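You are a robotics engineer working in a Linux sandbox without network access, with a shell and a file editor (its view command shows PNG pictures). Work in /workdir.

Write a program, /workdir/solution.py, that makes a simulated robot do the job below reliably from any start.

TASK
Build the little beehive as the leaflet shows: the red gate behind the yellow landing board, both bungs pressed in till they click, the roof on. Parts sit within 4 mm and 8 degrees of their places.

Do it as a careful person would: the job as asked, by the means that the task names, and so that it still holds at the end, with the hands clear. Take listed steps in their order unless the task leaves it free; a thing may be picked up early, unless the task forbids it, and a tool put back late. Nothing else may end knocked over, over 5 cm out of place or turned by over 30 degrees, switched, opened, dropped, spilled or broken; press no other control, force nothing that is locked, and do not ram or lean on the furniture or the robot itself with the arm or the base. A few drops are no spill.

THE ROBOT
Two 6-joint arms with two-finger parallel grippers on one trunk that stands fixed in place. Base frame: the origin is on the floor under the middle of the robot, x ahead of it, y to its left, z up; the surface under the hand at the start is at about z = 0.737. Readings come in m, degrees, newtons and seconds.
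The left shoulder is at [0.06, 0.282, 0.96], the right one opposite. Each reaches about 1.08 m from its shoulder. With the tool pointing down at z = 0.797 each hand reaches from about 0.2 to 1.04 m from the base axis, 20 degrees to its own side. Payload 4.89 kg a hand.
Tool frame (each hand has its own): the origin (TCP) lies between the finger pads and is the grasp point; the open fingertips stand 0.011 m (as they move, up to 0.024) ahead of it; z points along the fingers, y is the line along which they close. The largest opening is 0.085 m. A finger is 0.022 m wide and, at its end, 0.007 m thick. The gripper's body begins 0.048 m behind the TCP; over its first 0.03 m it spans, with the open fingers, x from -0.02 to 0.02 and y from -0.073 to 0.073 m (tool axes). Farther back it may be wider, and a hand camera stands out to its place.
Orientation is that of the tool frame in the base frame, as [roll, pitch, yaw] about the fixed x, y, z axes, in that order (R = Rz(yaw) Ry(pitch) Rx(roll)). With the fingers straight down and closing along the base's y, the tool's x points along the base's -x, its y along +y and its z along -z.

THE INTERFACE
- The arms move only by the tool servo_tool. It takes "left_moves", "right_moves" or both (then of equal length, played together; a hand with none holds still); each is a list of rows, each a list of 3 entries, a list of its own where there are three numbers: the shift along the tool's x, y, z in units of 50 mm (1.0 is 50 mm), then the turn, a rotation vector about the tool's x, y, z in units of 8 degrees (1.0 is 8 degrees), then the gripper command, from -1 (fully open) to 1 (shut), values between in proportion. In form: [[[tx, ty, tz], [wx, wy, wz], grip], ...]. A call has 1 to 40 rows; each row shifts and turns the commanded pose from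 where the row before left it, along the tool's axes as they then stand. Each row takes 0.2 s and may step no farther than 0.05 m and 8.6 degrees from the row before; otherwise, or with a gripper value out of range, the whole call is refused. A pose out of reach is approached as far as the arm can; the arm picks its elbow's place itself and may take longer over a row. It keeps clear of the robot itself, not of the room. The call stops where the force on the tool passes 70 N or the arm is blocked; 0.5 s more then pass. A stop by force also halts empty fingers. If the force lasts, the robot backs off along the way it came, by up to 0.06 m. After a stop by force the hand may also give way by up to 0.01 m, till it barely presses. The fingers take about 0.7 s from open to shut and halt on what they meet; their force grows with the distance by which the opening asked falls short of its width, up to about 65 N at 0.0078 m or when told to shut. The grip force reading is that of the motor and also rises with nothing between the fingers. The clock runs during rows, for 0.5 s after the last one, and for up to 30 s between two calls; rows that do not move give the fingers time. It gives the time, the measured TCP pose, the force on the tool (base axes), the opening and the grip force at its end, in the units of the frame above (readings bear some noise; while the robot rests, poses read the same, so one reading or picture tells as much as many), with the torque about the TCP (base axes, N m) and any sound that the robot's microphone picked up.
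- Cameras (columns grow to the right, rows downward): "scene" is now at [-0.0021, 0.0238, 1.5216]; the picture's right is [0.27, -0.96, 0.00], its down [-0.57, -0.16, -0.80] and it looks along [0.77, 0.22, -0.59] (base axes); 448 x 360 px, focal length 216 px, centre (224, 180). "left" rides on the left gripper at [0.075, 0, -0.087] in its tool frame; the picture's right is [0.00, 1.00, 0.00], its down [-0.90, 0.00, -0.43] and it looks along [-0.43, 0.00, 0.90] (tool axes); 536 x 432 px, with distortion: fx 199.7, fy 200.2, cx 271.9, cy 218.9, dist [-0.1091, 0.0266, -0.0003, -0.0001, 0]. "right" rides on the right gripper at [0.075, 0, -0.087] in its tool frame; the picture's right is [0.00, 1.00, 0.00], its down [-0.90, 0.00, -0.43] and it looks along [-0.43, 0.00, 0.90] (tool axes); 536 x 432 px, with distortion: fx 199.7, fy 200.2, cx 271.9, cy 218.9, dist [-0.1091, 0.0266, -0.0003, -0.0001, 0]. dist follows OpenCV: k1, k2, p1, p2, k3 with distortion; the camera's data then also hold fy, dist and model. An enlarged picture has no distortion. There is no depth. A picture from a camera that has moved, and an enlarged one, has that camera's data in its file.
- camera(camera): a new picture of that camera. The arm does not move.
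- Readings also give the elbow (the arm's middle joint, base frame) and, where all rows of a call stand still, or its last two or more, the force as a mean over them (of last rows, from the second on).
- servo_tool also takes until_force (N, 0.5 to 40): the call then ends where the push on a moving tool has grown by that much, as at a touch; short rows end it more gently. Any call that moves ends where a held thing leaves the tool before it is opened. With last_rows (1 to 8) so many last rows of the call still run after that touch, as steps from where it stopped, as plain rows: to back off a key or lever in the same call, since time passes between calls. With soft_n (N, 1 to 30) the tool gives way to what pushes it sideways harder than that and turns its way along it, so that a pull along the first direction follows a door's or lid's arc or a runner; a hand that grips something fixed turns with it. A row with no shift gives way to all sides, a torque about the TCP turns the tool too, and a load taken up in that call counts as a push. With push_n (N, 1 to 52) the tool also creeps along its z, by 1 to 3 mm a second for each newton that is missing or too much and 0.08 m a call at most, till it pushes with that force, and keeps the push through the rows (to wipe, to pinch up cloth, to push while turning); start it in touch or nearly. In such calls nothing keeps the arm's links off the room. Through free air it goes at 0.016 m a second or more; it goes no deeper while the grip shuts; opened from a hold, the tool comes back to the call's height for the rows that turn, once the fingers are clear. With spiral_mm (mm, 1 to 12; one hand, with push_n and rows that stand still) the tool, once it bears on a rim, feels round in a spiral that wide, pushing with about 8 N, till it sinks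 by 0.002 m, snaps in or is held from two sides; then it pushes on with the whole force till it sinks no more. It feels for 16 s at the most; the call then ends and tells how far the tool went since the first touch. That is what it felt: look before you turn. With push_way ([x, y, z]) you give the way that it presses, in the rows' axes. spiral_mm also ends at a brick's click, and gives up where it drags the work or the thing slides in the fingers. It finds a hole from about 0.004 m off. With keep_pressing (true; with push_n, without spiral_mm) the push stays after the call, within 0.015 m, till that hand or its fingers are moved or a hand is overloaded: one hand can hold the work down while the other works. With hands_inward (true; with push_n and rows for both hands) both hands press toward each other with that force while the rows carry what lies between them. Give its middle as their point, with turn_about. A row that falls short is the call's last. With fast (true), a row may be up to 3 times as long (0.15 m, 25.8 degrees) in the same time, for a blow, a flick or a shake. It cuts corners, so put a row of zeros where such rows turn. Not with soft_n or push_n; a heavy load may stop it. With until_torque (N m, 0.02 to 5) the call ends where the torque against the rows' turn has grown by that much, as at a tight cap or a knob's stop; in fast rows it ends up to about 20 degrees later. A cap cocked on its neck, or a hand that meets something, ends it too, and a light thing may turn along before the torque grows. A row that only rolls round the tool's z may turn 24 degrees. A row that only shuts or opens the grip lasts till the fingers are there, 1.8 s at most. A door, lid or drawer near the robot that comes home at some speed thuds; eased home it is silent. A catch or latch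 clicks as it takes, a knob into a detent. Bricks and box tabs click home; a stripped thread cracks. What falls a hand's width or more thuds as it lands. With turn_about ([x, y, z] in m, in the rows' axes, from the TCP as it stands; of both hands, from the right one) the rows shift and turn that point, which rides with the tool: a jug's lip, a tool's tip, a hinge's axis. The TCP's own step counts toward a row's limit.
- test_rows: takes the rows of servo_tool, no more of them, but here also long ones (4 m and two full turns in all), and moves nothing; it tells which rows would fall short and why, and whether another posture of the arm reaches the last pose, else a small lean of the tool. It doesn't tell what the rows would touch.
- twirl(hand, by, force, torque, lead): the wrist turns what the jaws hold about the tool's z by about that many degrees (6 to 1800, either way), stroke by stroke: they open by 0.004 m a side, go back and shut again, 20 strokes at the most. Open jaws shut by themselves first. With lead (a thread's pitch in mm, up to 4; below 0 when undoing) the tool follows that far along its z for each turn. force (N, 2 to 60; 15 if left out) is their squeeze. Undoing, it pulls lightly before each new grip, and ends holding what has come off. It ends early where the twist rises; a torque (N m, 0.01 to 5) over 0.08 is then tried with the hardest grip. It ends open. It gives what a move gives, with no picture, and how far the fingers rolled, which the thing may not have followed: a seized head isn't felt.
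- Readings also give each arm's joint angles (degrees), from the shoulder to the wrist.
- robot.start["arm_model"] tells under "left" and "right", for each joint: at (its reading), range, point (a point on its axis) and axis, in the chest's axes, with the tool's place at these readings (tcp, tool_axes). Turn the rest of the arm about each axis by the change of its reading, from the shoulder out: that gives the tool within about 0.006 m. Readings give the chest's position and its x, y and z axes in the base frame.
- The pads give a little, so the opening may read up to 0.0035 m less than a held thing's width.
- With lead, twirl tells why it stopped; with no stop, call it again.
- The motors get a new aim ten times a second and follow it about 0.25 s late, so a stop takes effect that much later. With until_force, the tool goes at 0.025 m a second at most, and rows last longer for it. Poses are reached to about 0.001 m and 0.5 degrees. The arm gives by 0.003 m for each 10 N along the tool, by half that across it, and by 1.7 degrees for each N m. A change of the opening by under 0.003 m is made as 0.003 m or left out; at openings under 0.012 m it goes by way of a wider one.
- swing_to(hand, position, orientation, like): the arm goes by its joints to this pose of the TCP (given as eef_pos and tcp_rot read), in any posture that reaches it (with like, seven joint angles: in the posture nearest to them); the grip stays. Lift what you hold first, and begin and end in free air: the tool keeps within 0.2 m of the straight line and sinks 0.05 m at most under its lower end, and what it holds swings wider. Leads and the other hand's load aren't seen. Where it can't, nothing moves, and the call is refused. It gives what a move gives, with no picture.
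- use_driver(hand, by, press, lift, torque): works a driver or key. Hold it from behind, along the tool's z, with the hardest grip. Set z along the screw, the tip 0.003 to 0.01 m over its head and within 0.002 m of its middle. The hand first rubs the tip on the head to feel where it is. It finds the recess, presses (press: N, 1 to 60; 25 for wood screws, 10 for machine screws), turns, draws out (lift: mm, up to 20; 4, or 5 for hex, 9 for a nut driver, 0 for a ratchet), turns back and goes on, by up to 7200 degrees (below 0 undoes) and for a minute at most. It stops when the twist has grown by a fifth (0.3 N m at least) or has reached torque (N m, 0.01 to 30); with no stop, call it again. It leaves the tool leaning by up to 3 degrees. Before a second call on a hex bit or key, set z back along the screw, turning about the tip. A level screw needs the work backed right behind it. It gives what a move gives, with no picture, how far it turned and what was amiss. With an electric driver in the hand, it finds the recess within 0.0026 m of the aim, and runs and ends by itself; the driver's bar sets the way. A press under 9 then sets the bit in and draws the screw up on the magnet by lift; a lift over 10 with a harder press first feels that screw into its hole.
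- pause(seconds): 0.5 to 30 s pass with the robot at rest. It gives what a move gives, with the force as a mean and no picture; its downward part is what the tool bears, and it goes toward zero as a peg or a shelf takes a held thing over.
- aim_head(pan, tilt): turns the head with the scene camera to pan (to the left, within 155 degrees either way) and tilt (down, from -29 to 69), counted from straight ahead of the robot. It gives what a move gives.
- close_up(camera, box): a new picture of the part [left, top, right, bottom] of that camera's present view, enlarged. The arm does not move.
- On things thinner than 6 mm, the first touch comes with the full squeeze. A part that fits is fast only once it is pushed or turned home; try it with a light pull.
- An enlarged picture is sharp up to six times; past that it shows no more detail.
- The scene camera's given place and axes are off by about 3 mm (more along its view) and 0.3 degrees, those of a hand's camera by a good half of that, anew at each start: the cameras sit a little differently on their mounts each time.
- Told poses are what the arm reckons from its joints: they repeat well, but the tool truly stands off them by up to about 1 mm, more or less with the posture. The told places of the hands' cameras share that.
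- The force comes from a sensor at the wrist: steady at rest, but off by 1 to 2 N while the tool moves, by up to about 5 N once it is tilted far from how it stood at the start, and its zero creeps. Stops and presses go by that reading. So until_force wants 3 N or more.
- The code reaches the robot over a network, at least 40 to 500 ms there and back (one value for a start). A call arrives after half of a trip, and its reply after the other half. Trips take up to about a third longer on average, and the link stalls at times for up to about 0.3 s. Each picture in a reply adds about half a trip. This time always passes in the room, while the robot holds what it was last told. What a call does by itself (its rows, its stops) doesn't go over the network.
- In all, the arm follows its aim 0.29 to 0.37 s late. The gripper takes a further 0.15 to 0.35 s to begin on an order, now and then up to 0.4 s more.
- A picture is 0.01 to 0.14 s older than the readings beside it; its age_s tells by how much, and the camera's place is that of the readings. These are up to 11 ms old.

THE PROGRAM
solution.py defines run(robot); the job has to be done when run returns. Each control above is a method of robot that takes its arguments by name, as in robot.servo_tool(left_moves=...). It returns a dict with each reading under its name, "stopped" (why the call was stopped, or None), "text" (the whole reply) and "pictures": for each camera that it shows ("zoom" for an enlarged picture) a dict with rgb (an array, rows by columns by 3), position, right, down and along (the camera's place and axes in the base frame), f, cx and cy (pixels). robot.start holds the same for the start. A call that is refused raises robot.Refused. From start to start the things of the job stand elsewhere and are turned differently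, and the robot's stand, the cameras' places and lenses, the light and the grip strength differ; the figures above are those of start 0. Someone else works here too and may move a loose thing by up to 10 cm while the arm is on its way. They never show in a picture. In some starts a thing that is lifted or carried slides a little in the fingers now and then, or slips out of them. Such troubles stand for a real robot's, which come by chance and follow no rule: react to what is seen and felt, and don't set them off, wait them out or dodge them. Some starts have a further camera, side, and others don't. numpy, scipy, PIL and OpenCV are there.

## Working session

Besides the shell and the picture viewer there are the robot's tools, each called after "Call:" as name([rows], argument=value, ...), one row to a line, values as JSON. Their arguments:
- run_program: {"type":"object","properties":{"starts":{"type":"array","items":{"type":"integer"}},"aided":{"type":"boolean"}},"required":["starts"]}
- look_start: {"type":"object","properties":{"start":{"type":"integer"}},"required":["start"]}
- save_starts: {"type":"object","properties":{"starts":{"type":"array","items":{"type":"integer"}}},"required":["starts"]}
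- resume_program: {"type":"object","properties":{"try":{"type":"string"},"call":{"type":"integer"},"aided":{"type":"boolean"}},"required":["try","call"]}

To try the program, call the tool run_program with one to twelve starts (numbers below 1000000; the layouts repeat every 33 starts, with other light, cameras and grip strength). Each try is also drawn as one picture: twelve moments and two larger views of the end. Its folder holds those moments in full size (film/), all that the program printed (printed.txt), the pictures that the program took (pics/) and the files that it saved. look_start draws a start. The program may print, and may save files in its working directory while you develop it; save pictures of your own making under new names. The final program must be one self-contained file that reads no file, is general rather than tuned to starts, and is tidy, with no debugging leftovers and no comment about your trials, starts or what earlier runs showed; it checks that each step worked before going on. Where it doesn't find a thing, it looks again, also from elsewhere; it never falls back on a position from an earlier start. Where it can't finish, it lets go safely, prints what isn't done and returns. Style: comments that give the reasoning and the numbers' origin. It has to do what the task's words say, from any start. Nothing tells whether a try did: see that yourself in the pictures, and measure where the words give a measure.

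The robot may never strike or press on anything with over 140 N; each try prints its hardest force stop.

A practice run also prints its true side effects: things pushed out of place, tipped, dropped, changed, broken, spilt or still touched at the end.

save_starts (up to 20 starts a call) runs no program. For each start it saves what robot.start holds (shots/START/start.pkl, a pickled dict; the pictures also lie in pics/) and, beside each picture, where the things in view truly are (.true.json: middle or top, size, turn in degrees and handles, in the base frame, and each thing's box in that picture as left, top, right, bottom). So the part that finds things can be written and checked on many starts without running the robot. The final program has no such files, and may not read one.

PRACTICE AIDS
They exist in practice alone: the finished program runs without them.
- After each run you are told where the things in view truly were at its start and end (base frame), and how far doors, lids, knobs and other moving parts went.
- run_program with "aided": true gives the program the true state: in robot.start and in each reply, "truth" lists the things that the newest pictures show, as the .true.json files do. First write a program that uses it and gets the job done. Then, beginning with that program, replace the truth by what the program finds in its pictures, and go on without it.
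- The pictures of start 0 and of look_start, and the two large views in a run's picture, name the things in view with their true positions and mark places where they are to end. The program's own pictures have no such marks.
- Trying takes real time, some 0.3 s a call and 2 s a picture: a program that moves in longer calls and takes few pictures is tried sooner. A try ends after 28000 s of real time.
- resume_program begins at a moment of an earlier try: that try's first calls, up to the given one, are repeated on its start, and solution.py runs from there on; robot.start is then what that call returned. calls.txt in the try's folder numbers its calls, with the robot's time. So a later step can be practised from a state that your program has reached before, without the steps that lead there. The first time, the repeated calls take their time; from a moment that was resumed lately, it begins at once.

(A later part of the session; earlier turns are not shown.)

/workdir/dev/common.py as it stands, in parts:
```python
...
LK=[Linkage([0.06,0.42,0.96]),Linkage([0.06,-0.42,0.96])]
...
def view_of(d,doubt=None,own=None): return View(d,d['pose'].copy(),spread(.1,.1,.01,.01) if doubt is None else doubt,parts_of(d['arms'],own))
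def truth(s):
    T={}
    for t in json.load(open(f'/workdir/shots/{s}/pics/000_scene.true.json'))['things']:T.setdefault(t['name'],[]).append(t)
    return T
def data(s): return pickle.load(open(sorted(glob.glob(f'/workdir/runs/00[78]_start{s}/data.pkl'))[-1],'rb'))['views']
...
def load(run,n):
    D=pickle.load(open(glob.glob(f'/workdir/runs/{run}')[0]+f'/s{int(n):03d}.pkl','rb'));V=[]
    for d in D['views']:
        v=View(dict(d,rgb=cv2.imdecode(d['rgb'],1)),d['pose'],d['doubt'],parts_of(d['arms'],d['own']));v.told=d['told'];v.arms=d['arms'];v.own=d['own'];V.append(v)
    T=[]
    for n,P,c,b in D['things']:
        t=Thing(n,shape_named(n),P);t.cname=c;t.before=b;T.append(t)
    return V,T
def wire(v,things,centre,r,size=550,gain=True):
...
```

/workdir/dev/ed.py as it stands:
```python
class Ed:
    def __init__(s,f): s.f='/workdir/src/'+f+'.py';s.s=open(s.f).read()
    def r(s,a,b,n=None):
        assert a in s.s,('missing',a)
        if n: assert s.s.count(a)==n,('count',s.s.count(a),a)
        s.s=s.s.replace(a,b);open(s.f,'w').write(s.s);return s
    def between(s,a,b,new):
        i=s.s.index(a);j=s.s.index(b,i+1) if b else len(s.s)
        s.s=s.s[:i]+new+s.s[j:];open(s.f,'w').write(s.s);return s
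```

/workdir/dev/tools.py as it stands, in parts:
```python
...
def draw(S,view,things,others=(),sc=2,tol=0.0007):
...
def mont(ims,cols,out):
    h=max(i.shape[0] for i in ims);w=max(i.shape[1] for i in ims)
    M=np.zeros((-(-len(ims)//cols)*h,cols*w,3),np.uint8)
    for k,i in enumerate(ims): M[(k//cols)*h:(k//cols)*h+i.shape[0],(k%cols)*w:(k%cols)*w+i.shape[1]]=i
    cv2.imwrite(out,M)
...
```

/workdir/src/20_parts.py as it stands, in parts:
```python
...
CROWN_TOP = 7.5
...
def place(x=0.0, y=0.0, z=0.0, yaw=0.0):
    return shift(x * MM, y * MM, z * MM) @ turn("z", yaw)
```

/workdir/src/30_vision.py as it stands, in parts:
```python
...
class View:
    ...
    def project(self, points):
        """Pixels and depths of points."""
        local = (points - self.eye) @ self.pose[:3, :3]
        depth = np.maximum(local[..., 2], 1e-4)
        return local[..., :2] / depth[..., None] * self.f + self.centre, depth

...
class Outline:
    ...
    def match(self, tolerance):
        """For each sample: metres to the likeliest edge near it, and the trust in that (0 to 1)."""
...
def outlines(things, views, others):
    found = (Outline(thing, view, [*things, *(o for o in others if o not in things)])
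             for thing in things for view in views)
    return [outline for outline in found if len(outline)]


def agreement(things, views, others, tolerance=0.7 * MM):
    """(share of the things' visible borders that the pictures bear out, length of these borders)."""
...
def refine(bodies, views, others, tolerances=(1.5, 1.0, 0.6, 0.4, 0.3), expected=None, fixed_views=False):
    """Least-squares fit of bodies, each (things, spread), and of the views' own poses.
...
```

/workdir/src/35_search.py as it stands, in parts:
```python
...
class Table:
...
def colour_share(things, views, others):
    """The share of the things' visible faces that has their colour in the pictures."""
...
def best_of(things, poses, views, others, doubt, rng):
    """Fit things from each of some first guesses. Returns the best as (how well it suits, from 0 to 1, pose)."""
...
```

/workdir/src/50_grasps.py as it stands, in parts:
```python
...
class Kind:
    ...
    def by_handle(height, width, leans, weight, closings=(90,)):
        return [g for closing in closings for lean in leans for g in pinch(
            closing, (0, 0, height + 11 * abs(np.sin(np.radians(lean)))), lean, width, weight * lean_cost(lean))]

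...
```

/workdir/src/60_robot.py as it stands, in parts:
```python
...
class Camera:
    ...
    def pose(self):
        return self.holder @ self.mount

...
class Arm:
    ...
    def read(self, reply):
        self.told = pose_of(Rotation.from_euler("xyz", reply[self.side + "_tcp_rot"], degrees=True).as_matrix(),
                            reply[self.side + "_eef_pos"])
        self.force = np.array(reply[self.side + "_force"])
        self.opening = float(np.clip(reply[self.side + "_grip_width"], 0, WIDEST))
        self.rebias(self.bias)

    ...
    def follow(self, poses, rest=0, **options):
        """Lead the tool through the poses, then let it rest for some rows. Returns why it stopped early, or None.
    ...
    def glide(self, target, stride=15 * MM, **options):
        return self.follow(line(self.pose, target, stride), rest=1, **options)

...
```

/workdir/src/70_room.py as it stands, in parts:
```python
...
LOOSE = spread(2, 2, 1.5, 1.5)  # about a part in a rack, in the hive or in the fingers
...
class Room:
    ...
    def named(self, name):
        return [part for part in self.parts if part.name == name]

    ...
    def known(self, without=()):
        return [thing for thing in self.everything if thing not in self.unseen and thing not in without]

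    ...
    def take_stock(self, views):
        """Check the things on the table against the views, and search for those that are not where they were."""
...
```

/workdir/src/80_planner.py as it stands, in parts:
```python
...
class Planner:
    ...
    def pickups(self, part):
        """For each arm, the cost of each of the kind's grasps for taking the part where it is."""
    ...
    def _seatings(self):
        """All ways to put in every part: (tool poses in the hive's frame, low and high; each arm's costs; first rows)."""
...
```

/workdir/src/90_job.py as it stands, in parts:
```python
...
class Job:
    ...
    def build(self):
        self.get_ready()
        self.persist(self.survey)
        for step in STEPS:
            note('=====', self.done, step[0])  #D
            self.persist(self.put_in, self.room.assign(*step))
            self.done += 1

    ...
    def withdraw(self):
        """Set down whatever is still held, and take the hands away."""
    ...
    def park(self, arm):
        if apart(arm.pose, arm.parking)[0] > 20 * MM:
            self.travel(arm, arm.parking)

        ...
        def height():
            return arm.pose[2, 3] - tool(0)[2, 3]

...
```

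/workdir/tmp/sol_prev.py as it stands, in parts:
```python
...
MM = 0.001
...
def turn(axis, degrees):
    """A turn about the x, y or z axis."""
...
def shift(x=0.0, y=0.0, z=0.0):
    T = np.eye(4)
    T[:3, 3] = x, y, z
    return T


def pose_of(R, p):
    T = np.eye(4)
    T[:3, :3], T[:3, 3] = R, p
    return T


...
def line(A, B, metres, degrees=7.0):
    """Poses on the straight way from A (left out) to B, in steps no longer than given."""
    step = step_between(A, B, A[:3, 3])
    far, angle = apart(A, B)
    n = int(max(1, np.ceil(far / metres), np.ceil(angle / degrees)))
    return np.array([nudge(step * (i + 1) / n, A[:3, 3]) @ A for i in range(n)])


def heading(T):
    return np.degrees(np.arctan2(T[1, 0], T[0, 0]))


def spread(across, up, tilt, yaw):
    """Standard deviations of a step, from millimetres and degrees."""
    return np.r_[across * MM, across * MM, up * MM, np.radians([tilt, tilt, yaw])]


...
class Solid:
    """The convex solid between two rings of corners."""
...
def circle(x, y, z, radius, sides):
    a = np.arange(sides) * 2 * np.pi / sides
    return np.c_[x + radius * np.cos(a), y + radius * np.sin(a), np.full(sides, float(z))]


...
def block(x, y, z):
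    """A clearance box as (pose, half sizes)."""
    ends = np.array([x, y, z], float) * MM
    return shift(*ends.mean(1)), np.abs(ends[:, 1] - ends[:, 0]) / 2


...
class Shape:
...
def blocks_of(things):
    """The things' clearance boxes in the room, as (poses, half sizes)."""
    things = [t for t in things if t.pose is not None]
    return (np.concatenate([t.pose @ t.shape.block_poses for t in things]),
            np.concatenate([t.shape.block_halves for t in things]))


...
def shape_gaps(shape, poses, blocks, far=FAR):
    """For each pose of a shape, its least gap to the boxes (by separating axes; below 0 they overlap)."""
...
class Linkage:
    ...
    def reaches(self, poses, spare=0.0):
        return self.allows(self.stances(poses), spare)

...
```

```bash
cd /workdir && sed -n '/===== 12/,$p' runs/012_start16/log.txt | awk '!/  mv/ || /TOUCH|stopped|short|push_n|click/' | sed 's/ view .*//; s/; the commanded pose now.*tool got//g; s/stopped in row//' | cut -c1-240
```

```text
[518|60] ===== 12 crown board
[518|60] route crown board 0.53 [('left', 'tcp -0 0 33 z 0.0 -0.0 -1.0 x 1 0 0')]
[528|60] lock crown board [0.91]
[528|60] snap 53 study crown board [0.91] sd (0.7 0.8 0.7 | 0.09 0.08 0.07) dpart (-0.1 -0.7 0.4 | -0.02 0.01 -0.01)
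[545|61] lock hive floor [0.82, 0.81]
[545|61] lock crown board [0.95]
[545|61] snap 54 study crown board [0.95 0.83] sd (0.1 0.4 0.3 | 0.07 0.06 0.07) dhold (-0.3 0.2 0.4 | 0.00 0.01 0.01) dbase (-0.0 0.1 0.1 | -0.02 0.02 0.02)
[549|62] lock hive floor [0.89, 0.88]
[549|62] lock crown board [0.96]
[549|63] snap 55 study crown board [0.95 0.91] sd (0.1 0.4 0.4 | 0.07 0.07 0.08) dhold (0.0 0.0 -0.1 | 0.01 -0.06 -0.03) dbase (-0.4 0.1 0.2 | -0.04 0.02 -0.03)
[554|63] off at entry (0.5 0.2 -0.2 | 0.17 -0.27 0.25)
[559|63]   mv l 13 {'until_force': 7} [724.   96.7 900.7] (-0.1 -0.0 11.0 | 0.20 0.00 0.10) F [-0.4  0.3  0.1] w 14.1  6 (left hand): TOUCH
[559|63] lowered to 0.3 drop 1.0
[563|63] lock hive floor [0.95]
[563|63] lock crown board [0.83, 0.83]
[563|64] snap 56 study crown board [0.95 0.95] sd (0.1 0.2 0.2 | 0.07 0.06 0.07) dpart (0.1 0.0 0.1 | 0.03 -0.05 0.33) dbase (-0.4 0.2 0.5 | -0.08 -0.01 0.01)
[563|64] seated (0.3 0.5 -0.4 | 0.04 0.11 0.32)
[563|64] ===== 13 bung
[563|64] route bung 0.0 [('left', 'tcp 0 0 32 z 0.0 -0.0 -1.0 x 0 -1 0')]
[570|64] lock bung [0.99]
[570|64] snap 57 study bung [0.99] sd (0.8 0.8 0.9 | 0.62 0.57 1.47) dpart (1.5 0.4 -2.5 | -0.38 0.28 -0.32)
[583|64] lock hive floor [0.95]
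[583|64] lock bung [0.86, 0.86]
[583|65] snap 58 study bung [0.88 0.94] sd (0.2 0.5 0.4 | 0.47 0.67 1.48) dhold (-0.7 -0.1 -0.6 | -0.26 1.82 -0.75) dbase (0.3 0.2 -0.1 | -0.02 -0.00 0.17)
[586|65] lock hive floor [0.94]
[586|65] lock bung [0.88, 0.86]
[586|66] snap 59 study bung [0.89 0.93] sd (0.2 0.5 0.4 | 0.51 0.70 1.47) dhold (-0.3 0.2 0.2 | 0.46 0.46 -0.62) dbase (0.3 -0.1 -0.1 | -0.02 -0.01 -0.01)
[590|66] off at entry (0.1 -0.5 -0.4 | 0.02 0.06 0.08)
[592|66]   mv l 8 {'until_force': 5} [721.2 172.1 903.8] (0.6 0.1 4.1 | -0.00 -0.00 0.00) F [ 1.  -0.5 -0.2] w 31.8  8 (left hand): TOUCH
[594|66]   mv l 14 {'until_force': 7} [721.  172.1 903.4] (-0.3 -0.0 11.6 | 0.00 -0.30 -0.00) F [ 0.8 -0.5  0.6] w 31.8  7 (left hand): TOUCH
[594|66] lowered to 4.7 drop 1.0
[598|66] lock hive floor [0.95]
[598|66] lock bung [0.95]
[598|66] snap 60 study bung [0.95 0.93] sd (0.2 0.5 0.4 | 0.61 0.63 1.44) dpart (-0.4 -0.2 4.9 | 0.58 -0.52 -0.32) dbase (-0.2 -0.2 0.0 | -0.02 0.00 -0.11)
[598|66] seated (0.4 -0.6 5.2 | 0.55 0.54 -0.14)
[606|66]   mv l 13 {'until_force': 4} [721.8 171.8 917.2] (0.2 -0.0 4.2 | -0.12 -0.07 -0.09) F [ 0.3 -0.5  0.1] w 0.0  13 (left hand): TOUCH
[608|66]   mv l 8 {'push_n': 15} [722.  171.6 915.7]  F [-2.7  0.9 14. ] w 0.0  
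[611|66]   mv l 8 {'push_n': 30} [722.1 171.9 911.1]  F [-6.3  1.8 28.9] w 0.0  heard: snap
[613|66]   mv l 8 {'push_n': 42} [722.1 171.9 911. ]  F [-9.2  2.4 42.7] w 0.0  
[616|66]   mv l 8 {'push_n': 52} [722.2 171.9 910.9]  F [-10.8   2.7  50.9] w 0.0  
[617|67] lock hive floor [0.95]
[617|67] lock bung [0.9]
[617|67] snap 61 study bung [0.94 0.93] sd (0.2 0.5 0.4 | 0.72 0.71 1.46) dpart (0.3 0.1 -5.9 | -0.26 0.74 0.04) dbase (0.2 0.0 0.0 | -0.01 -0.01 0.02)
[617|67] seated (0.3 -0.3 -0.7 | -0.20 0.30 -0.12)
[617|67] ===== 14 bung
[617|67] route bung 0.0 [('left', 'tcp 0 0 32 z 0.0 -0.0 -1.0 x 0 -1 0')]
[624|67] lock bung [0.98]
[624|67] snap 62 study bung [0.98] sd (0.9 0.8 0.9 | 0.56 0.54 1.42) dpart (0.9 0.5 -1.9 | 0.18 0.09 0.81)
[641|68] lock hive floor [0.94]
[641|68] lock bung [0.79, 0.78]
[641|68] snap 63 study bung [0.82 0.93] sd (0.2 0.5 0.4 | 0.48 0.83 1.50) dhold (-1.5 -0.0 -1.4 | -0.08 1.77 -0.12) dbase (-0.7 0.0 0.4 | -0.00 0.00 0.05)
[645|68] lock hive floor [0.93]
[645|69] lock bung [0.88, 0.9]
[645|69] snap 64 study bung [0.91 0.94] sd (0.2 0.5 0.4 | 0.48 0.74 1.47) dhold (-0.2 -0.2 -0.3 | -0.30 1.11 -0.76) dbase (-0.2 0.1 0.5 | -0.01 0.02 -0.00)
[650|69] off at entry (-0.1 0.5 -0.8 | -0.23 -0.38 -0.15)
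[652|69]   mv l 8 {'until_force': 5} [723.3  21.8 903.4] (-0.4 -0.9 4.9 | -0.00 -0.00 0.00) F [ 0.4 -0.2 -0.1] w 31.4  8 (left hand): TOUCH
[654|69]   mv l 13 {'until_force': 7} [723.2  21.8 903.1] (-0.1 0.0 11.7 | -0.00 -0.00 0.00) F [-0.2 -0.1  0.2] w 31.4  6 (left hand): TOUCH
[654|69] lowered to 5.6 drop 1.0
[658|69] lock hive floor [0.93]
[658|69] lock bung [0.97]
[658|70] snap 65 study bung [0.98 0.94] sd (0.2 0.5 0.4 | 0.58 0.60 1.45) dpart (0.3 -0.2 5.3 | 0.03 -1.92 0.59) dbase (0.1 0.2 0.2 | -0.01 0.00 -0.03)
[658|70] seated (0.8 0.4 4.8 | 1.94 -0.02 0.56)
[665|70]   mv l 13 {'until_force': 4} [725.3  21.6 916.7] (0.5 -0.4 4.0 | -0.01 0.26 -0.27) F [ 0.6 -0.1 -0.5] w 0.0  13 (left hand): TOUCH
[668|70]   mv l 8 {'push_n': 15} [725.4  21.1 915.8]  F [-2.3  1.5 15.1] w 0.0  
[670|70]   mv l 8 {'push_n': 30} [725.4  20.7 913.6]  F [-4.9  0.3 30.2] w 0.0  
[672|70]   mv l 8 {'push_n': 42} [725.4  21.3 910. ]  F [-7.6  4.3 42.4] w 0.0  heard: snap
[675|70]   mv l 8 {'push_n': 52} [725.4  21.3 909.8]  F [-9.4  5.1 51.8] w 0.0  
[677|70] lock hive floor [0.93]
[677|70] lock bung [0.96]
[677|70] snap 66 study bung [0.98 0.94] sd (0.2 0.6 0.5 | 0.62 0.71 1.44) dpart (-0.5 -0.0 -5.6 | 1.31 3.90 0.19) dbase (0.2 -0.1 0.3 | -0.03 0.01 0.00)
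[677|70] seated (0.9 0.1 -1.2 | -1.92 1.42 0.72)
[677|70] ===== 15 roof
[677|70] route roof 0.0 [('left', 'tcp -0 0 92 z 0.0 -0.0 -1.0 x 1 0 0')]
[682|71] lock roof [0.93]
[682|71] snap 67 study roof [0.93] sd (0.8 0.8 0.7 | 0.07 0.06 0.07) dpart (0.3 -0.1 1.2 | -0.20 -0.49 -0.32)
[702|71] lock hive floor [0.93]
[702|71] lock roof [0.83, 0.82]
[702|72] snap 68 study roof [0.94 0.93] sd (0.1 0.4 0.3 | 0.07 0.07 0.09) dhold (0.3 0.2 -0.7 | 0.20 -0.06 -0.06) dbase (1.7 -0.0 0.2 | -0.03 -0.02 0.04)
[706|72] lock hive floor [0.92]
[706|72] lock roof [0.81, 0.81]
[706|73] snap 69 study roof [0.95 0.95] sd (0.1 0.4 0.4 | 0.07 0.07 0.09) dhold (-0.3 -0.1 -0.2 | 0.04 -0.08 0.02) dbase (-0.0 0.0 0.3 | -0.03 0.00 -0.04)
[706|73] off at entry (-0.2 -0.0 -0.0 | 0.25 0.11 0.11)
[713|73]   mv l 13 {'until_force': 7} [724.5  97.8 948.5] (-0.5 0.0 10.7 | -0.20 -0.20 -0.00) F [ 0.  -0.1 -2. ] w 15.9  7 (left hand): TOUCH
[713|73] lowered to -0.7 drop 1.0
[716|73] lock hive floor [0.92]
[716|73] lock roof [0.89, 0.88]
[716|73] snap 70 study roof [0.96 0.94] sd (0.1 0.4 0.4 | 0.07 0.07 0.11) dpart (0.2 0.3 -0.2 | -0.10 -0.51 0.08) dbase (0.2 0.2 0.1 | -0.06 -0.03 -0.08)
[716|74] seated (-0.0 -0.0 -0.2 | 0.48 -0.05 0.16)
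```

View /workdir/runs/012_start16/film.png

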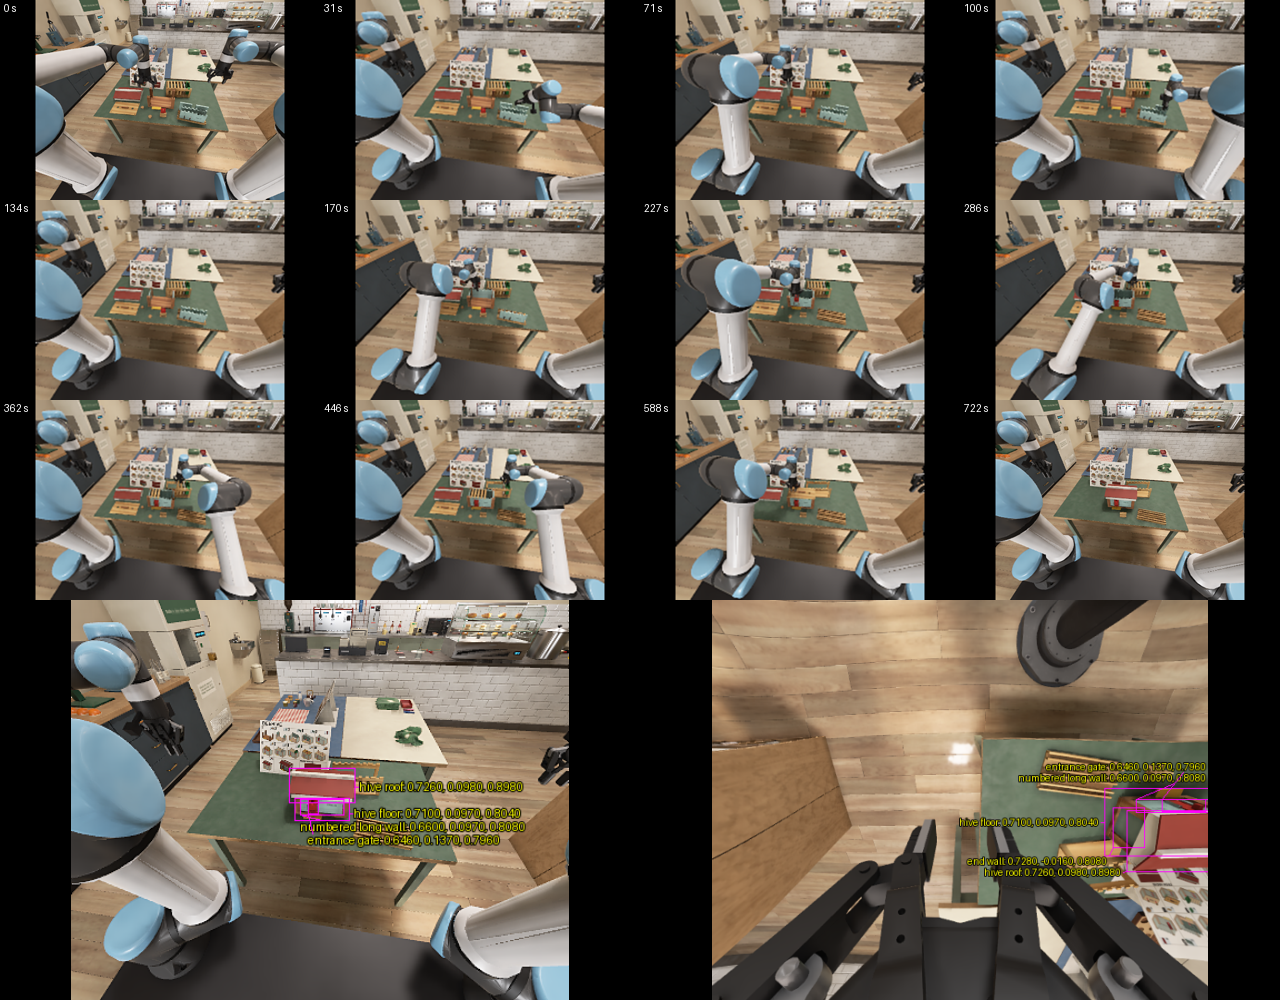

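```bash
cd /workdir && cat > /tmp/a.py <<'E'
exec(open('/workdir/dev/common.py').read())
ims=[]
for n in (57,59,60,61):
    V,T=load('012_start16',n)
    g=[t for t in T if t.name=='bung'][0]
    for v in V:
        ims.append(wire(v,[g] if n!=57 else [],g.middle,int(0.03*v.f/v.project(g.middle)[1]),330,False))
ims=ims[::2]+ims[1::2]
for n in (53,67):
    V,T=load('012_start16',n)
    ims+=[cv2.resize(v.rgb[:,:,::-1].astype(np.uint8),(330,266),interpolation=cv2.INTER_AREA) for v in V]
mont(ims,4,'/workdir/tmp/m.png')
E
python3 /tmp/a.py
```

```text
(no output)
```

View /workdir/tmp/m.png

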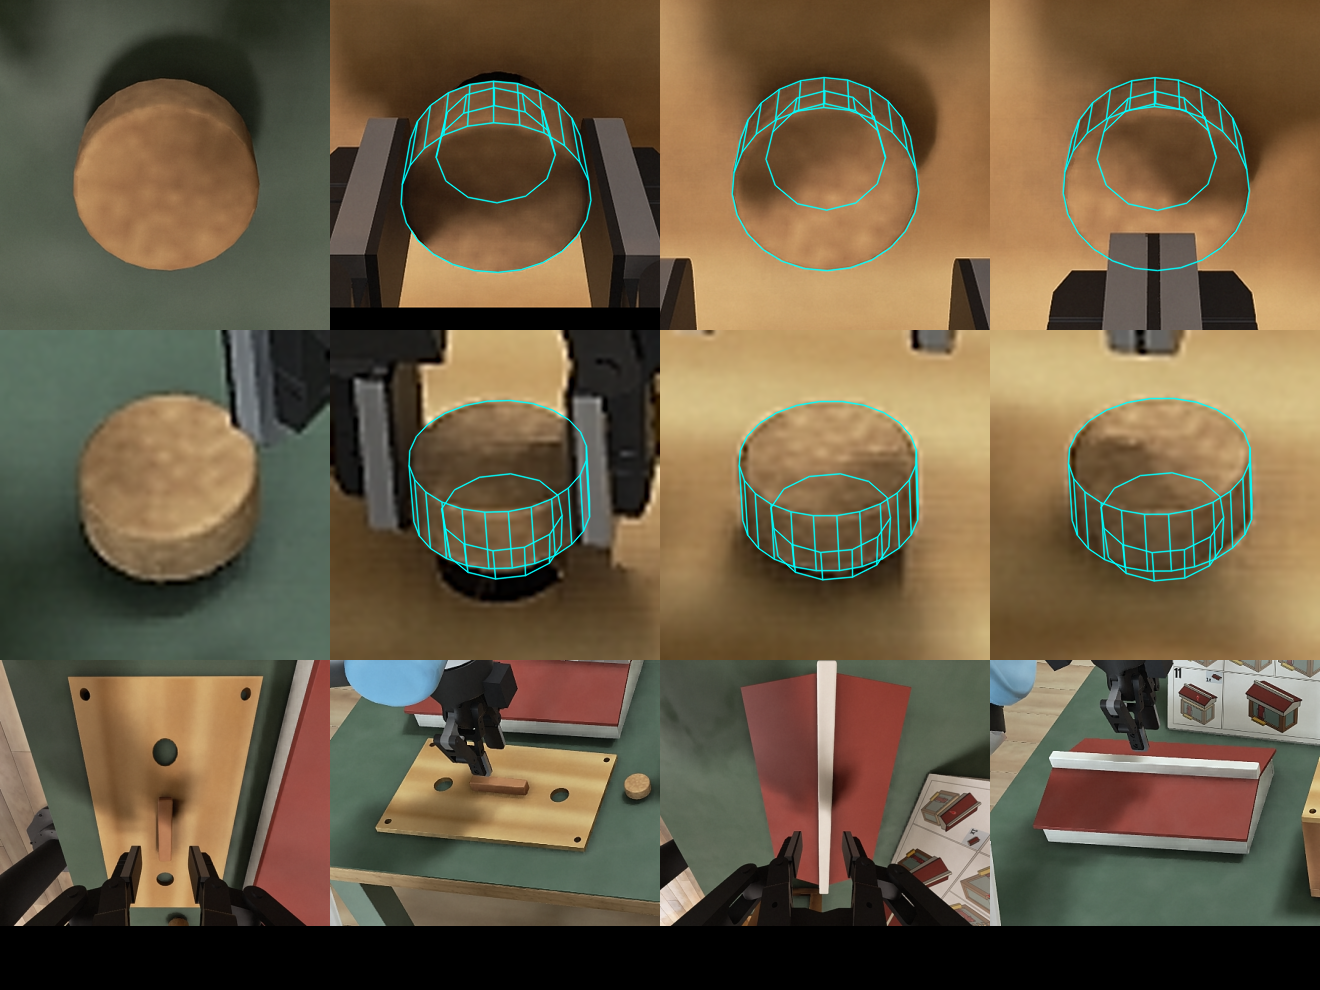

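```bash
cd /workdir && cat > /tmp/a.py <<'E'
exec(open('/workdir/dev/common.py').read())
for r0,r1,h in [(16,16,7),(15.8,15.8,7),(15.65,15.65,7),(16,16,8),(15.8,15.8,8),(15.9,15.6,8)]:
    sh=Shape([Solid(circle(0,0,h,r0,24),circle(0,0,20,r1,24),'cork'),Solid(circle(0,0,0,9.5,12),circle(0,0,h,11,12),'cork')],[block((0,1),(0,1),(0,1))])
    o=[]
    for n,i in ((57,0),(62,1),(60,0),(61,0),(66,1)):
        V,T=load('012_start16',n)
        g=[t for t in T if t.name=='bung'][i];g.shape=sh
        c=[t for t in T if t.name=='crown board'][0];f=[t for t in T if t.name=='hive floor'][0]
        refine([([g],LOOSE*2)],V,T,(1,.6,.4,.3,.3,.3),fixed_views=n not in(57,62))
        res=np.concatenate([np.abs(o_.match(.0005)[0])[o_.match(.0005)[1]>.2] for o_ in outlines([g],V,T)])
        o.append(f"{(g.pose[2,3]-f.pose[2,3])*1000:.1f}/{np.degrees(np.arccos(g.pose[2,2])):.1f}/{res.mean()*1000:.2f}")
    print(r0,r1,h,o,f.pose[2,3])
E
python3 /tmp/a.py
```

```text
16 16 7 ['-3.0/0.4/0.18', '-2.0/0.6/0.14', '138.6/0.6/0.17', '132.8/0.3/0.16', '132.4/2.3/0.16'] 0.7337938988036363
15.8 15.8 7 ['-1.3/0.3/0.16', '-0.5/0.3/0.13', '139.3/1.6/0.20', '133.6/0.8/0.17', '132.8/2.3/0.22'] 0.7337938988036363
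15.65 15.65 7 ['-0.1/0.5/0.16', '0.7/0.2/0.13', '139.7/2.9/0.26', '133.9/0.7/0.24', '132.9/1.5/0.24'] 0.7337938988036363
16 16 8 ['-2.0/0.6/0.12', '-1.3/0.8/0.11', '138.5/3.2/0.16', '132.7/0.2/0.17', '132.0/2.0/0.15'] 0.7337938988036363
15.8 15.8 8 ['-0.5/0.3/0.13', '0.2/0.5/0.10', '139.2/3.4/0.24', '133.3/0.4/0.17', '132.6/1.1/0.19'] 0.7337938988036363
15.9 15.6 8 ['0.1/1.0/0.12', '0.8/0.4/0.12', '139.4/4.5/0.27', '133.4/1.1/0.19', '132.6/1.6/0.20'] 0.7337938988036363
```

```bash
cd /workdir && cat > /tmp/e.py <<'E'
import sys;sys.path.insert(0,'/workdir/dev')
from ed import Ed
e=Ed('20_parts')
e.r("CROWN_TOP = 7.5","CROWN_TOP = 7.8")
e.r("circle(0, 0, 7, 16, 24), circle(0, 0, 20, 16, 24)","circle(0, 0, 7.8, 15.85, 24), circle(0, 0, 20, 15.85, 24)")
e.r("circle(0, 0, 0, 10.5, 12), circle(0, 0, 7, 11, 12)","circle(0, 0, 0, 9.8, 12), circle(0, 0, 7.8, 11, 12)")
e=Ed('50_grasps')
e.r("POST_TOP + CROWN_TOP - 7)","POST_TOP)").r("ROOF_SEAT = 124","ROOF_SEAT = 123.5  # its skirt reaches down past the crown board")
e.r('''range(0, 180, 15)), 7,
                     turns=tuple(range(0, 360, 30)), passable=False)''','''range(0, 180, 15)), CROWN_TOP,
                     turns=tuple(range(0, 360, 30)), passable=False, tight=5)''')
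e.r("by_handle(9, 32,","by_handle(9, 31.7,")
e.r("passable=True):\n        self.shape, self.travel, self.turns, self.passable = shape, travel * MM, turns, passable","passable=True, tight=0):\n        self.shape, self.turns, self.passable = shape, turns, passable\n        self.travel, self.tight = travel * MM, tight * MM")
e.r('''    passable: whether two hands have room on it at once.
''','''    passable: whether two hands have room on it at once.
    tight: how far above its seat a push fit begins to bind.
''')
e=Ed('60_robot')
e.r('''"click" in reply["text"]''','''any(word in reply["text"] for word in ("snap", "click"))''')
e=Ed('90_job')
e.r("                if not kind.passable: arm.glide(shift(z=-12 * MM) @ arm.pose, 1.0 * MM, until_force=7)  #D\n","")
e.r('''height() < drop + 2.5 * MM or (part.name == "bung" and height() < 7.5 * MM)''','height() < max(drop + 2.5 * MM, kind.tight + 2 * MM)')
e.r('''if part.name == "bung" and aside''','if part.kind.tight and aside')
E
python3 /tmp/e.py; cat > dev/mock.py <<'E'
exec(open('/workdir/dev/common.py').read())
import os,io,contextlib
class Fake:
    class Refused(Exception):pass
    def __init__(s,st):
        s.start=pickle.load(open(f'/workdir/shots/{st}/start.pkl','rb'));s.r=dict(s.start,text='',stopped=None);s.w={'left':0,'right':0};s.rows=0
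    def servo_tool(s,left_moves=None,right_moves=None,**k):
        a='left' if left_moves else 'right'
        T=pose_of(Rotation.from_euler('xyz',s.r[a+'_tcp_rot'],degrees=True).as_matrix(),s.r[a+'_eef_pos'])
        for t,w,g in left_moves or right_moves:
            assert np.linalg.norm(t)<=1 and np.linalg.norm(w)<=8.6/8,('row',t,w)
            T=T@pose_of(Rotation.from_rotvec(np.array(w)*8,degrees=True).as_matrix(),np.array(t)*.05);s.rows+=1
            if not LK[a=='right'].reaches(T,-0.009):s.bad+=1
        s.r=dict(s.r,**{a+'_eef_pos':T[:3,3],a+'_tcp_rot':Rotation.from_matrix(T[:3,:3]).as_euler('xyz',degrees=True),a+'_grip_width':max(s.w[a],(1-g)/2*.085)})
        if g<1:s.w[a]=0
        return s.r
    bad=0
def moved(*a):pass
OUT=[]
def note(*a):
    if a[0]=='route':OUT.append(''.join(s[0].upper() for s,_ in a[3])+f'{a[2]:.1f}'+(str(a[3]) if VERB else ''))
    if a[0]=='hive move':OUT[:]=[o for o in OUT if not o.startswith('mv')]+['mv(%d,%d,%d:%.1f)'%a[1:5]]
    if a[0]=='SETBACK':OUT.append('!'+str(a[1])[-22:])
VERB=os.environ.get('V')
Room.study=lambda *a:None
_c=Job.close_on
def close_on(self,part,grip):
    f=grip.arm.set_fingers
    def g(o):
        if o==0:self.body.robot.w[grip.arm.side]=grip.width
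        f(o)
    grip.arm.set_fingers=g
    try:_c(self,part,grip)
    finally:del grip.arm.set_fingers
Job.close_on=close_on
def look_round(self):
    for a in self.body.arms:
        if not a.held:self.park(a)
Job.look_round=look_round;Job.survey=lambda s:None
ATTEMPTS=2
def setup(st):
    job=Job(Fake(st));room=job.room
    for arm in job.body.arms:arm.follow(line(arm.pose,arm.parking,.04))
    v=view_of(data(st)['over']);z=truth(st)['hive floor'][0]['foot_top_z'][0];room.table=Table(v,z);f=f'/workdir/tmp/lay{st}.pkl'
    if not os.path.exists(f):
        room.take_stock([v]);pickle.dump([(t.pose,t.carrier is None,t in room.unseen) for t in room.everything],open(f,'wb'))
    room.unseen=set()
    for t,(P,free,un) in zip(room.everything,pickle.load(open(f,'rb'))):
        t.pose=P
        if free:t.carrier=None
        if un:room.unseen.add(t);OUT.append('unseen '+t.name)
    job.get_ready=lambda:None
    return job
if __name__=='__main__':
  for arg in sys.argv[1:]:
    st,_,seed=arg.partition(':');t0=time.time();OUT.clear();job=setup(int(st));room=job.room
    if seed:
        rng=np.random.default_rng(int(seed));f=room.floor;P=f.pose
        for _ in range(3000):
            f.pose=shift(rng.uniform(.72,.93),rng.uniform(.05,.3),P[2,3])@turn('z',rng.choice([-90,0,90,180])+rng.uniform(-25,25))
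            if shape_gaps(f.shape,f.pose[None],blocks_of(room.known([f])))[0]>.015:break
        else:f.pose=P
        OUT.append(f'{f.pose[0,3]:.2f},{f.pose[1,3]:.2f},{heading(f.pose):.0f}')
    try:
        with contextlib.redirect_stdout(io.StringIO()):job.build()
    except Setback as e:OUT.append('FAIL')
    with contextlib.redirect_stdout(io.StringIO()):job.withdraw()
    print(arg,f'{time.time()-t0:.0f}s',job.body.robot.bad,*OUT,flush=True)
E
export OMP_NUM_THREADS=1; (python3 dev/mock.py 0 1 2 3 5 7 > /tmp/m1 2>&1 & python3 dev/mock.py 9 10 14 15 17 19 > /tmp/m2 2>&1; wait); cat /tmp/m1 /tmp/m2
```

```text
0 12s 0 L0.0 L0.1 L0.3 L0.3 L1.2 L1.7 L1.4 L1.4 R1.4 R0.8 R1.6 R1.1 L0.6 L0.0 L0.0 L0.0
1 18s 0 unseen gate's stand L0.0 L2.0 L0.3 L0.3 LR6.0 LR3.0 L1.6 L1.1 L1.1 L1.1 L0.8 L1.7 RL4.9 RL4.2 L0.6 L0.0 L0.0 L0.0
2 14s 0 L0.4 R0.0 R0.3 L0.5 RL5.0 RL3.0 L1.6 L1.4 L1.4 L1.9 R1.0 R1.7 R1.1 L0.6 L0.0 L0.0 L0.0
3 14s 0 L0.0 R0.0 L0.3 L0.3 LR5.0 LR3.0 L1.6 L1.4 R1.4 R1.1 R0.5 R1.4 R1.1 L0.6 L0.0 L0.0 L0.0
5 15s 0 mv(-30,0,-27:3.8) L0.1 L0.5 R0.9 L0.5 L1.2 L1.9 L1.9 L2.1 L4.3 RL4.2 RL3.2 RL5.0 RL4.1 RL4.9 RL4.2 L0.8 L0.3 L0.3 L0.9
7 14s 0 L0.0 L0.0 L0.3 L0.3 LR5.0 LR3.0 L1.6 L1.1 L1.1 R1.1 R0.5 R1.4 R1.1 L0.6 L0.0 L0.0 L0.0
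9 12s 0 L0.1 L0.1 L0.3 !long wall to its place !long wall to its place FAIL
10 14s 0 L0.0 L0.5 L0.3 L0.5 ! the gate to its place ! the gate to its place FAIL
14 15s 0 L0.0 R0.5 L0.5 L0.3 LR5.0 LR3.0 L2.1 R1.9 R1.9 R1.6 R0.9 R1.9 RL4.9 RL4.4 L0.8 L0.0 L0.3 L0.2
15 13s 0 L0.0 ! end wall to its place ! end wall to its place FAIL
17 15s 0 mv(0,-60,-54:5.4) R0.2 R0.1 L0.5 L0.3 L1.2 R1.6 R1.1 R1.1 R1.1 R0.5 R1.4 R1.1 L0.8 L0.0 R0.3 L0.2
19 12s 0 unseen gate's stand L0.0 L0.0 L0.3 L0.3 ! the gate to its place ! the gate to its place FAIL
```

```bash
cd /workdir && cat > dev/lay.py <<'E'
__name__='x';exec(open('/workdir/dev/mock.py').read())
ims=[]
for st in map(int,sys.argv[1:]):
    room=setup(st).room;v=view_of(data(st)['over'])
    c=v.project(np.array([0.78,0.12,0.76]))[0].astype(int)
    im=draw(globals(),v,room.known(),sc=2)[max(0,2*c[1]-210):2*c[1]+190,max(0,2*c[0]-240):2*c[0]+240].copy();cv2.putText(im,str(st),(3,20),0,0.7,(0,255,255),2);ims.append(im)
mont(ims,3,'/workdir/tmp/m.png')
E
python3 dev/lay.py 1 9 10 15 17 19
```

```text
(no output)
```

View /workdir/tmp/m.png

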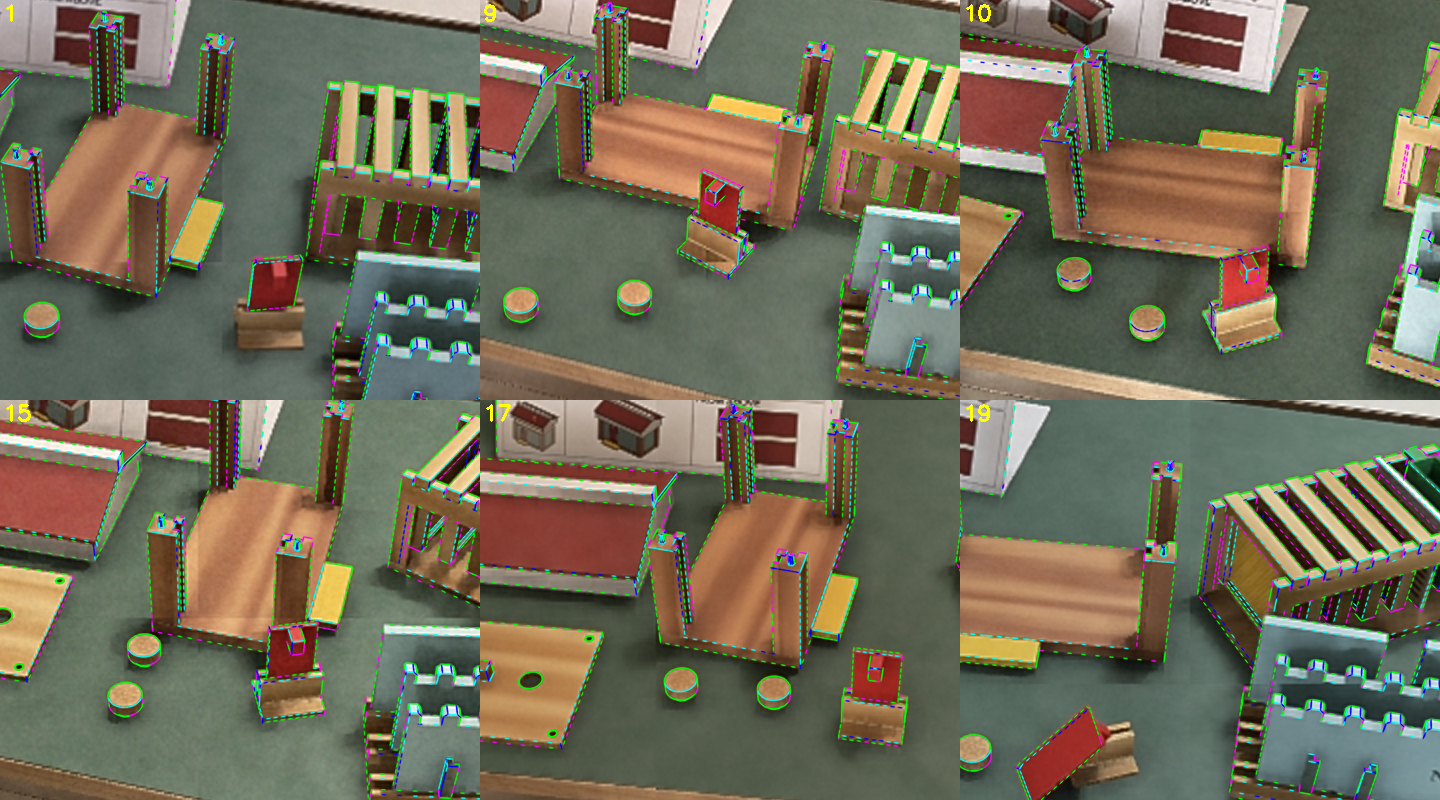

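```bash
cd /workdir && export OMP_NUM_THREADS=1; cat > /tmp/a.py <<'E'
__name__='x';exec(open('/workdir/dev/mock.py').read())
def note(*a):
    if a[0] in('search',) and ('gate' in a[1]):print(*a)
for st in (1,19):
    job=setup(st);room=job.room;v=view_of(data(st)['over'])
    j2=Job(Fake(st));r2=j2.room;r2.table=room.table
    r2.take_stock([v])
    g=r2.named('gate')[0];s=r2.stand
    t=truth(st)['entrance gate'][0];print(t['centre'],t['yaw'],g.middle,s in r2.unseen)
    if st==1:
        s.pose=shift(*t['centre'][:2],room.table.height)@turn('z',t['yaw'])@shift(0,.009,0);g.pose=s.pose@place(z=8)
        K=r2.known([s,g])
        print(best_of([s,g],[s.pose],[v],K,spread(3,.05,.02,2),r2.rng)[0],agreement([s,g],[v],K),colour_share([s,g],[v],K),agreement([s],[v],K+[g]),colour_share([s],[v],K+[g]))
        cv2.imwrite('/workdir/tmp/m.png',wire(v,[s,g],g.middle,45))
for st in (9,10,15):
    job=setup(st);room=job.room;pl=job.planner;f=room.floor
    stops,costs,firsts=pl._seatings()
    for dx in(0,-40,-80,-120):
        fits=[a.linkage.reaches(place(dx)@f.pose@stops,.014).all(0) for a in job.body.arms]
        print(st,dx,np.minimum.reduceat(np.where(fits,costs,np.inf).min(0),firsts).round(1),shape_gaps(f.shape,(place(dx)@f.pose)[None],blocks_of(room.known([f]))).round(3))
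    print({a.side:np.isfinite(c).sum() for a,c in pl.pickups(f).items()},len(f.kind.grasps))
E
python3 /tmp/a.py
```

```text
search gate's stand [0.56, 0.53, 0.45, 0.61]
search gate [0.44, 0.32, 0.41, 0.35]
search gate [0.81, 0.81, 0.79, 0.82]
search gate's stand [0.36, 0.35, 0.12, 0.12]
[0.646, 0.067, 0.785] -74.0 [0.68 0.07 0.78] True
search gate's stand [0.6]
0.5968501548805387 (np.float64(0.6390362912736516), np.float64(0.5487857142857142)) 0.93398476 (np.float64(0.4905194383253284), np.float64(0.30838571428571426)) 0.93114156
search gate's stand [0.13, 0.0, 0.07, 0.0]
search gate [0.12, 0.14, 0.18, 0.13]
search gate [0.93, 0.93, 0.93, 0.87]
search gate's stand [0.3, 0.1, 0.09, 0.32]
[0.557, 0.196, 0.758] 36.0 [0.57 0.21 0.75] True
9 0 [0.1 0.  0.  inf inf 0.1 0.1 0.1 0.1 0.1 0.4 1.  0.  0.3 0.  0.2] [0.02]
9 -40 [0.  0.  0.  1.4 inf 0.1 0.1 0.1 0.1 0.1 0.4 1.  0.  0.  0.  0. ] [-0.01]
9 -80 [0.  0.  0.  0.  1.1 0.1 0.1 0.1 0.1 0.1 0.4 1.  0.  0.  0.  0. ] [-0.01]
9 -120 [0.  0.  0.  0.  1.1 0.1 0.1 0.1 0.1 0.1 0.4 1.  0.  0.  0.  0. ] [-0.01]
{'left': np.int64(45), 'right': np.int64(16)} 108
10 0 [0.  0.  0.  0.1 inf 0.1 0.1 0.2 0.3 0.3 0.9 1.  0.  0.  0.  0. ] [0.02]
10 -40 [0.  0.  0.  0.  0.1 0.  0.1 0.1 0.1 0.3 0.4 1.  0.  0.  0.  0. ] [-0.]
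10 -80 [0.  0.  0.  0.  0.1 0.  0.  0.  0.1 0.1 0.3 1.  0.  0.  0.  0. ] [-0.02]
10 -120 [0.  0.  0.  0.  0.  0.  0.  0.  0.  0.1 0.1 0.1 0.  0.  0.  0. ] [-0.02]
{'left': np.int64(68), 'right': np.int64(36)} 108
15 0 [0.  inf 0.  0.1 0.  0.4 0.4 0.4 0.4 2.7 inf inf 0.1 0.  1.3 0.2] [0.02]
15 -40 [0.  inf 0.  0.  0.  0.3 0.3 0.4 0.4 0.4 1.  inf 0.  0.  0.3 0. ] [-0.01]
15 -80 [0.  3.7 0.  0.  0.  0.3 0.3 0.3 0.4 0.4 0.5 inf 0.  0.  0.  0. ] [-0.02]
15 -120 [0.  0.4 0.  0.  0.  0.3 0.3 0.3 0.3 0.3 0.4 1.  0.  0.  0.  0. ] [-0.01]
{'left': np.int64(43), 'right': np.int64(29)} 108
```

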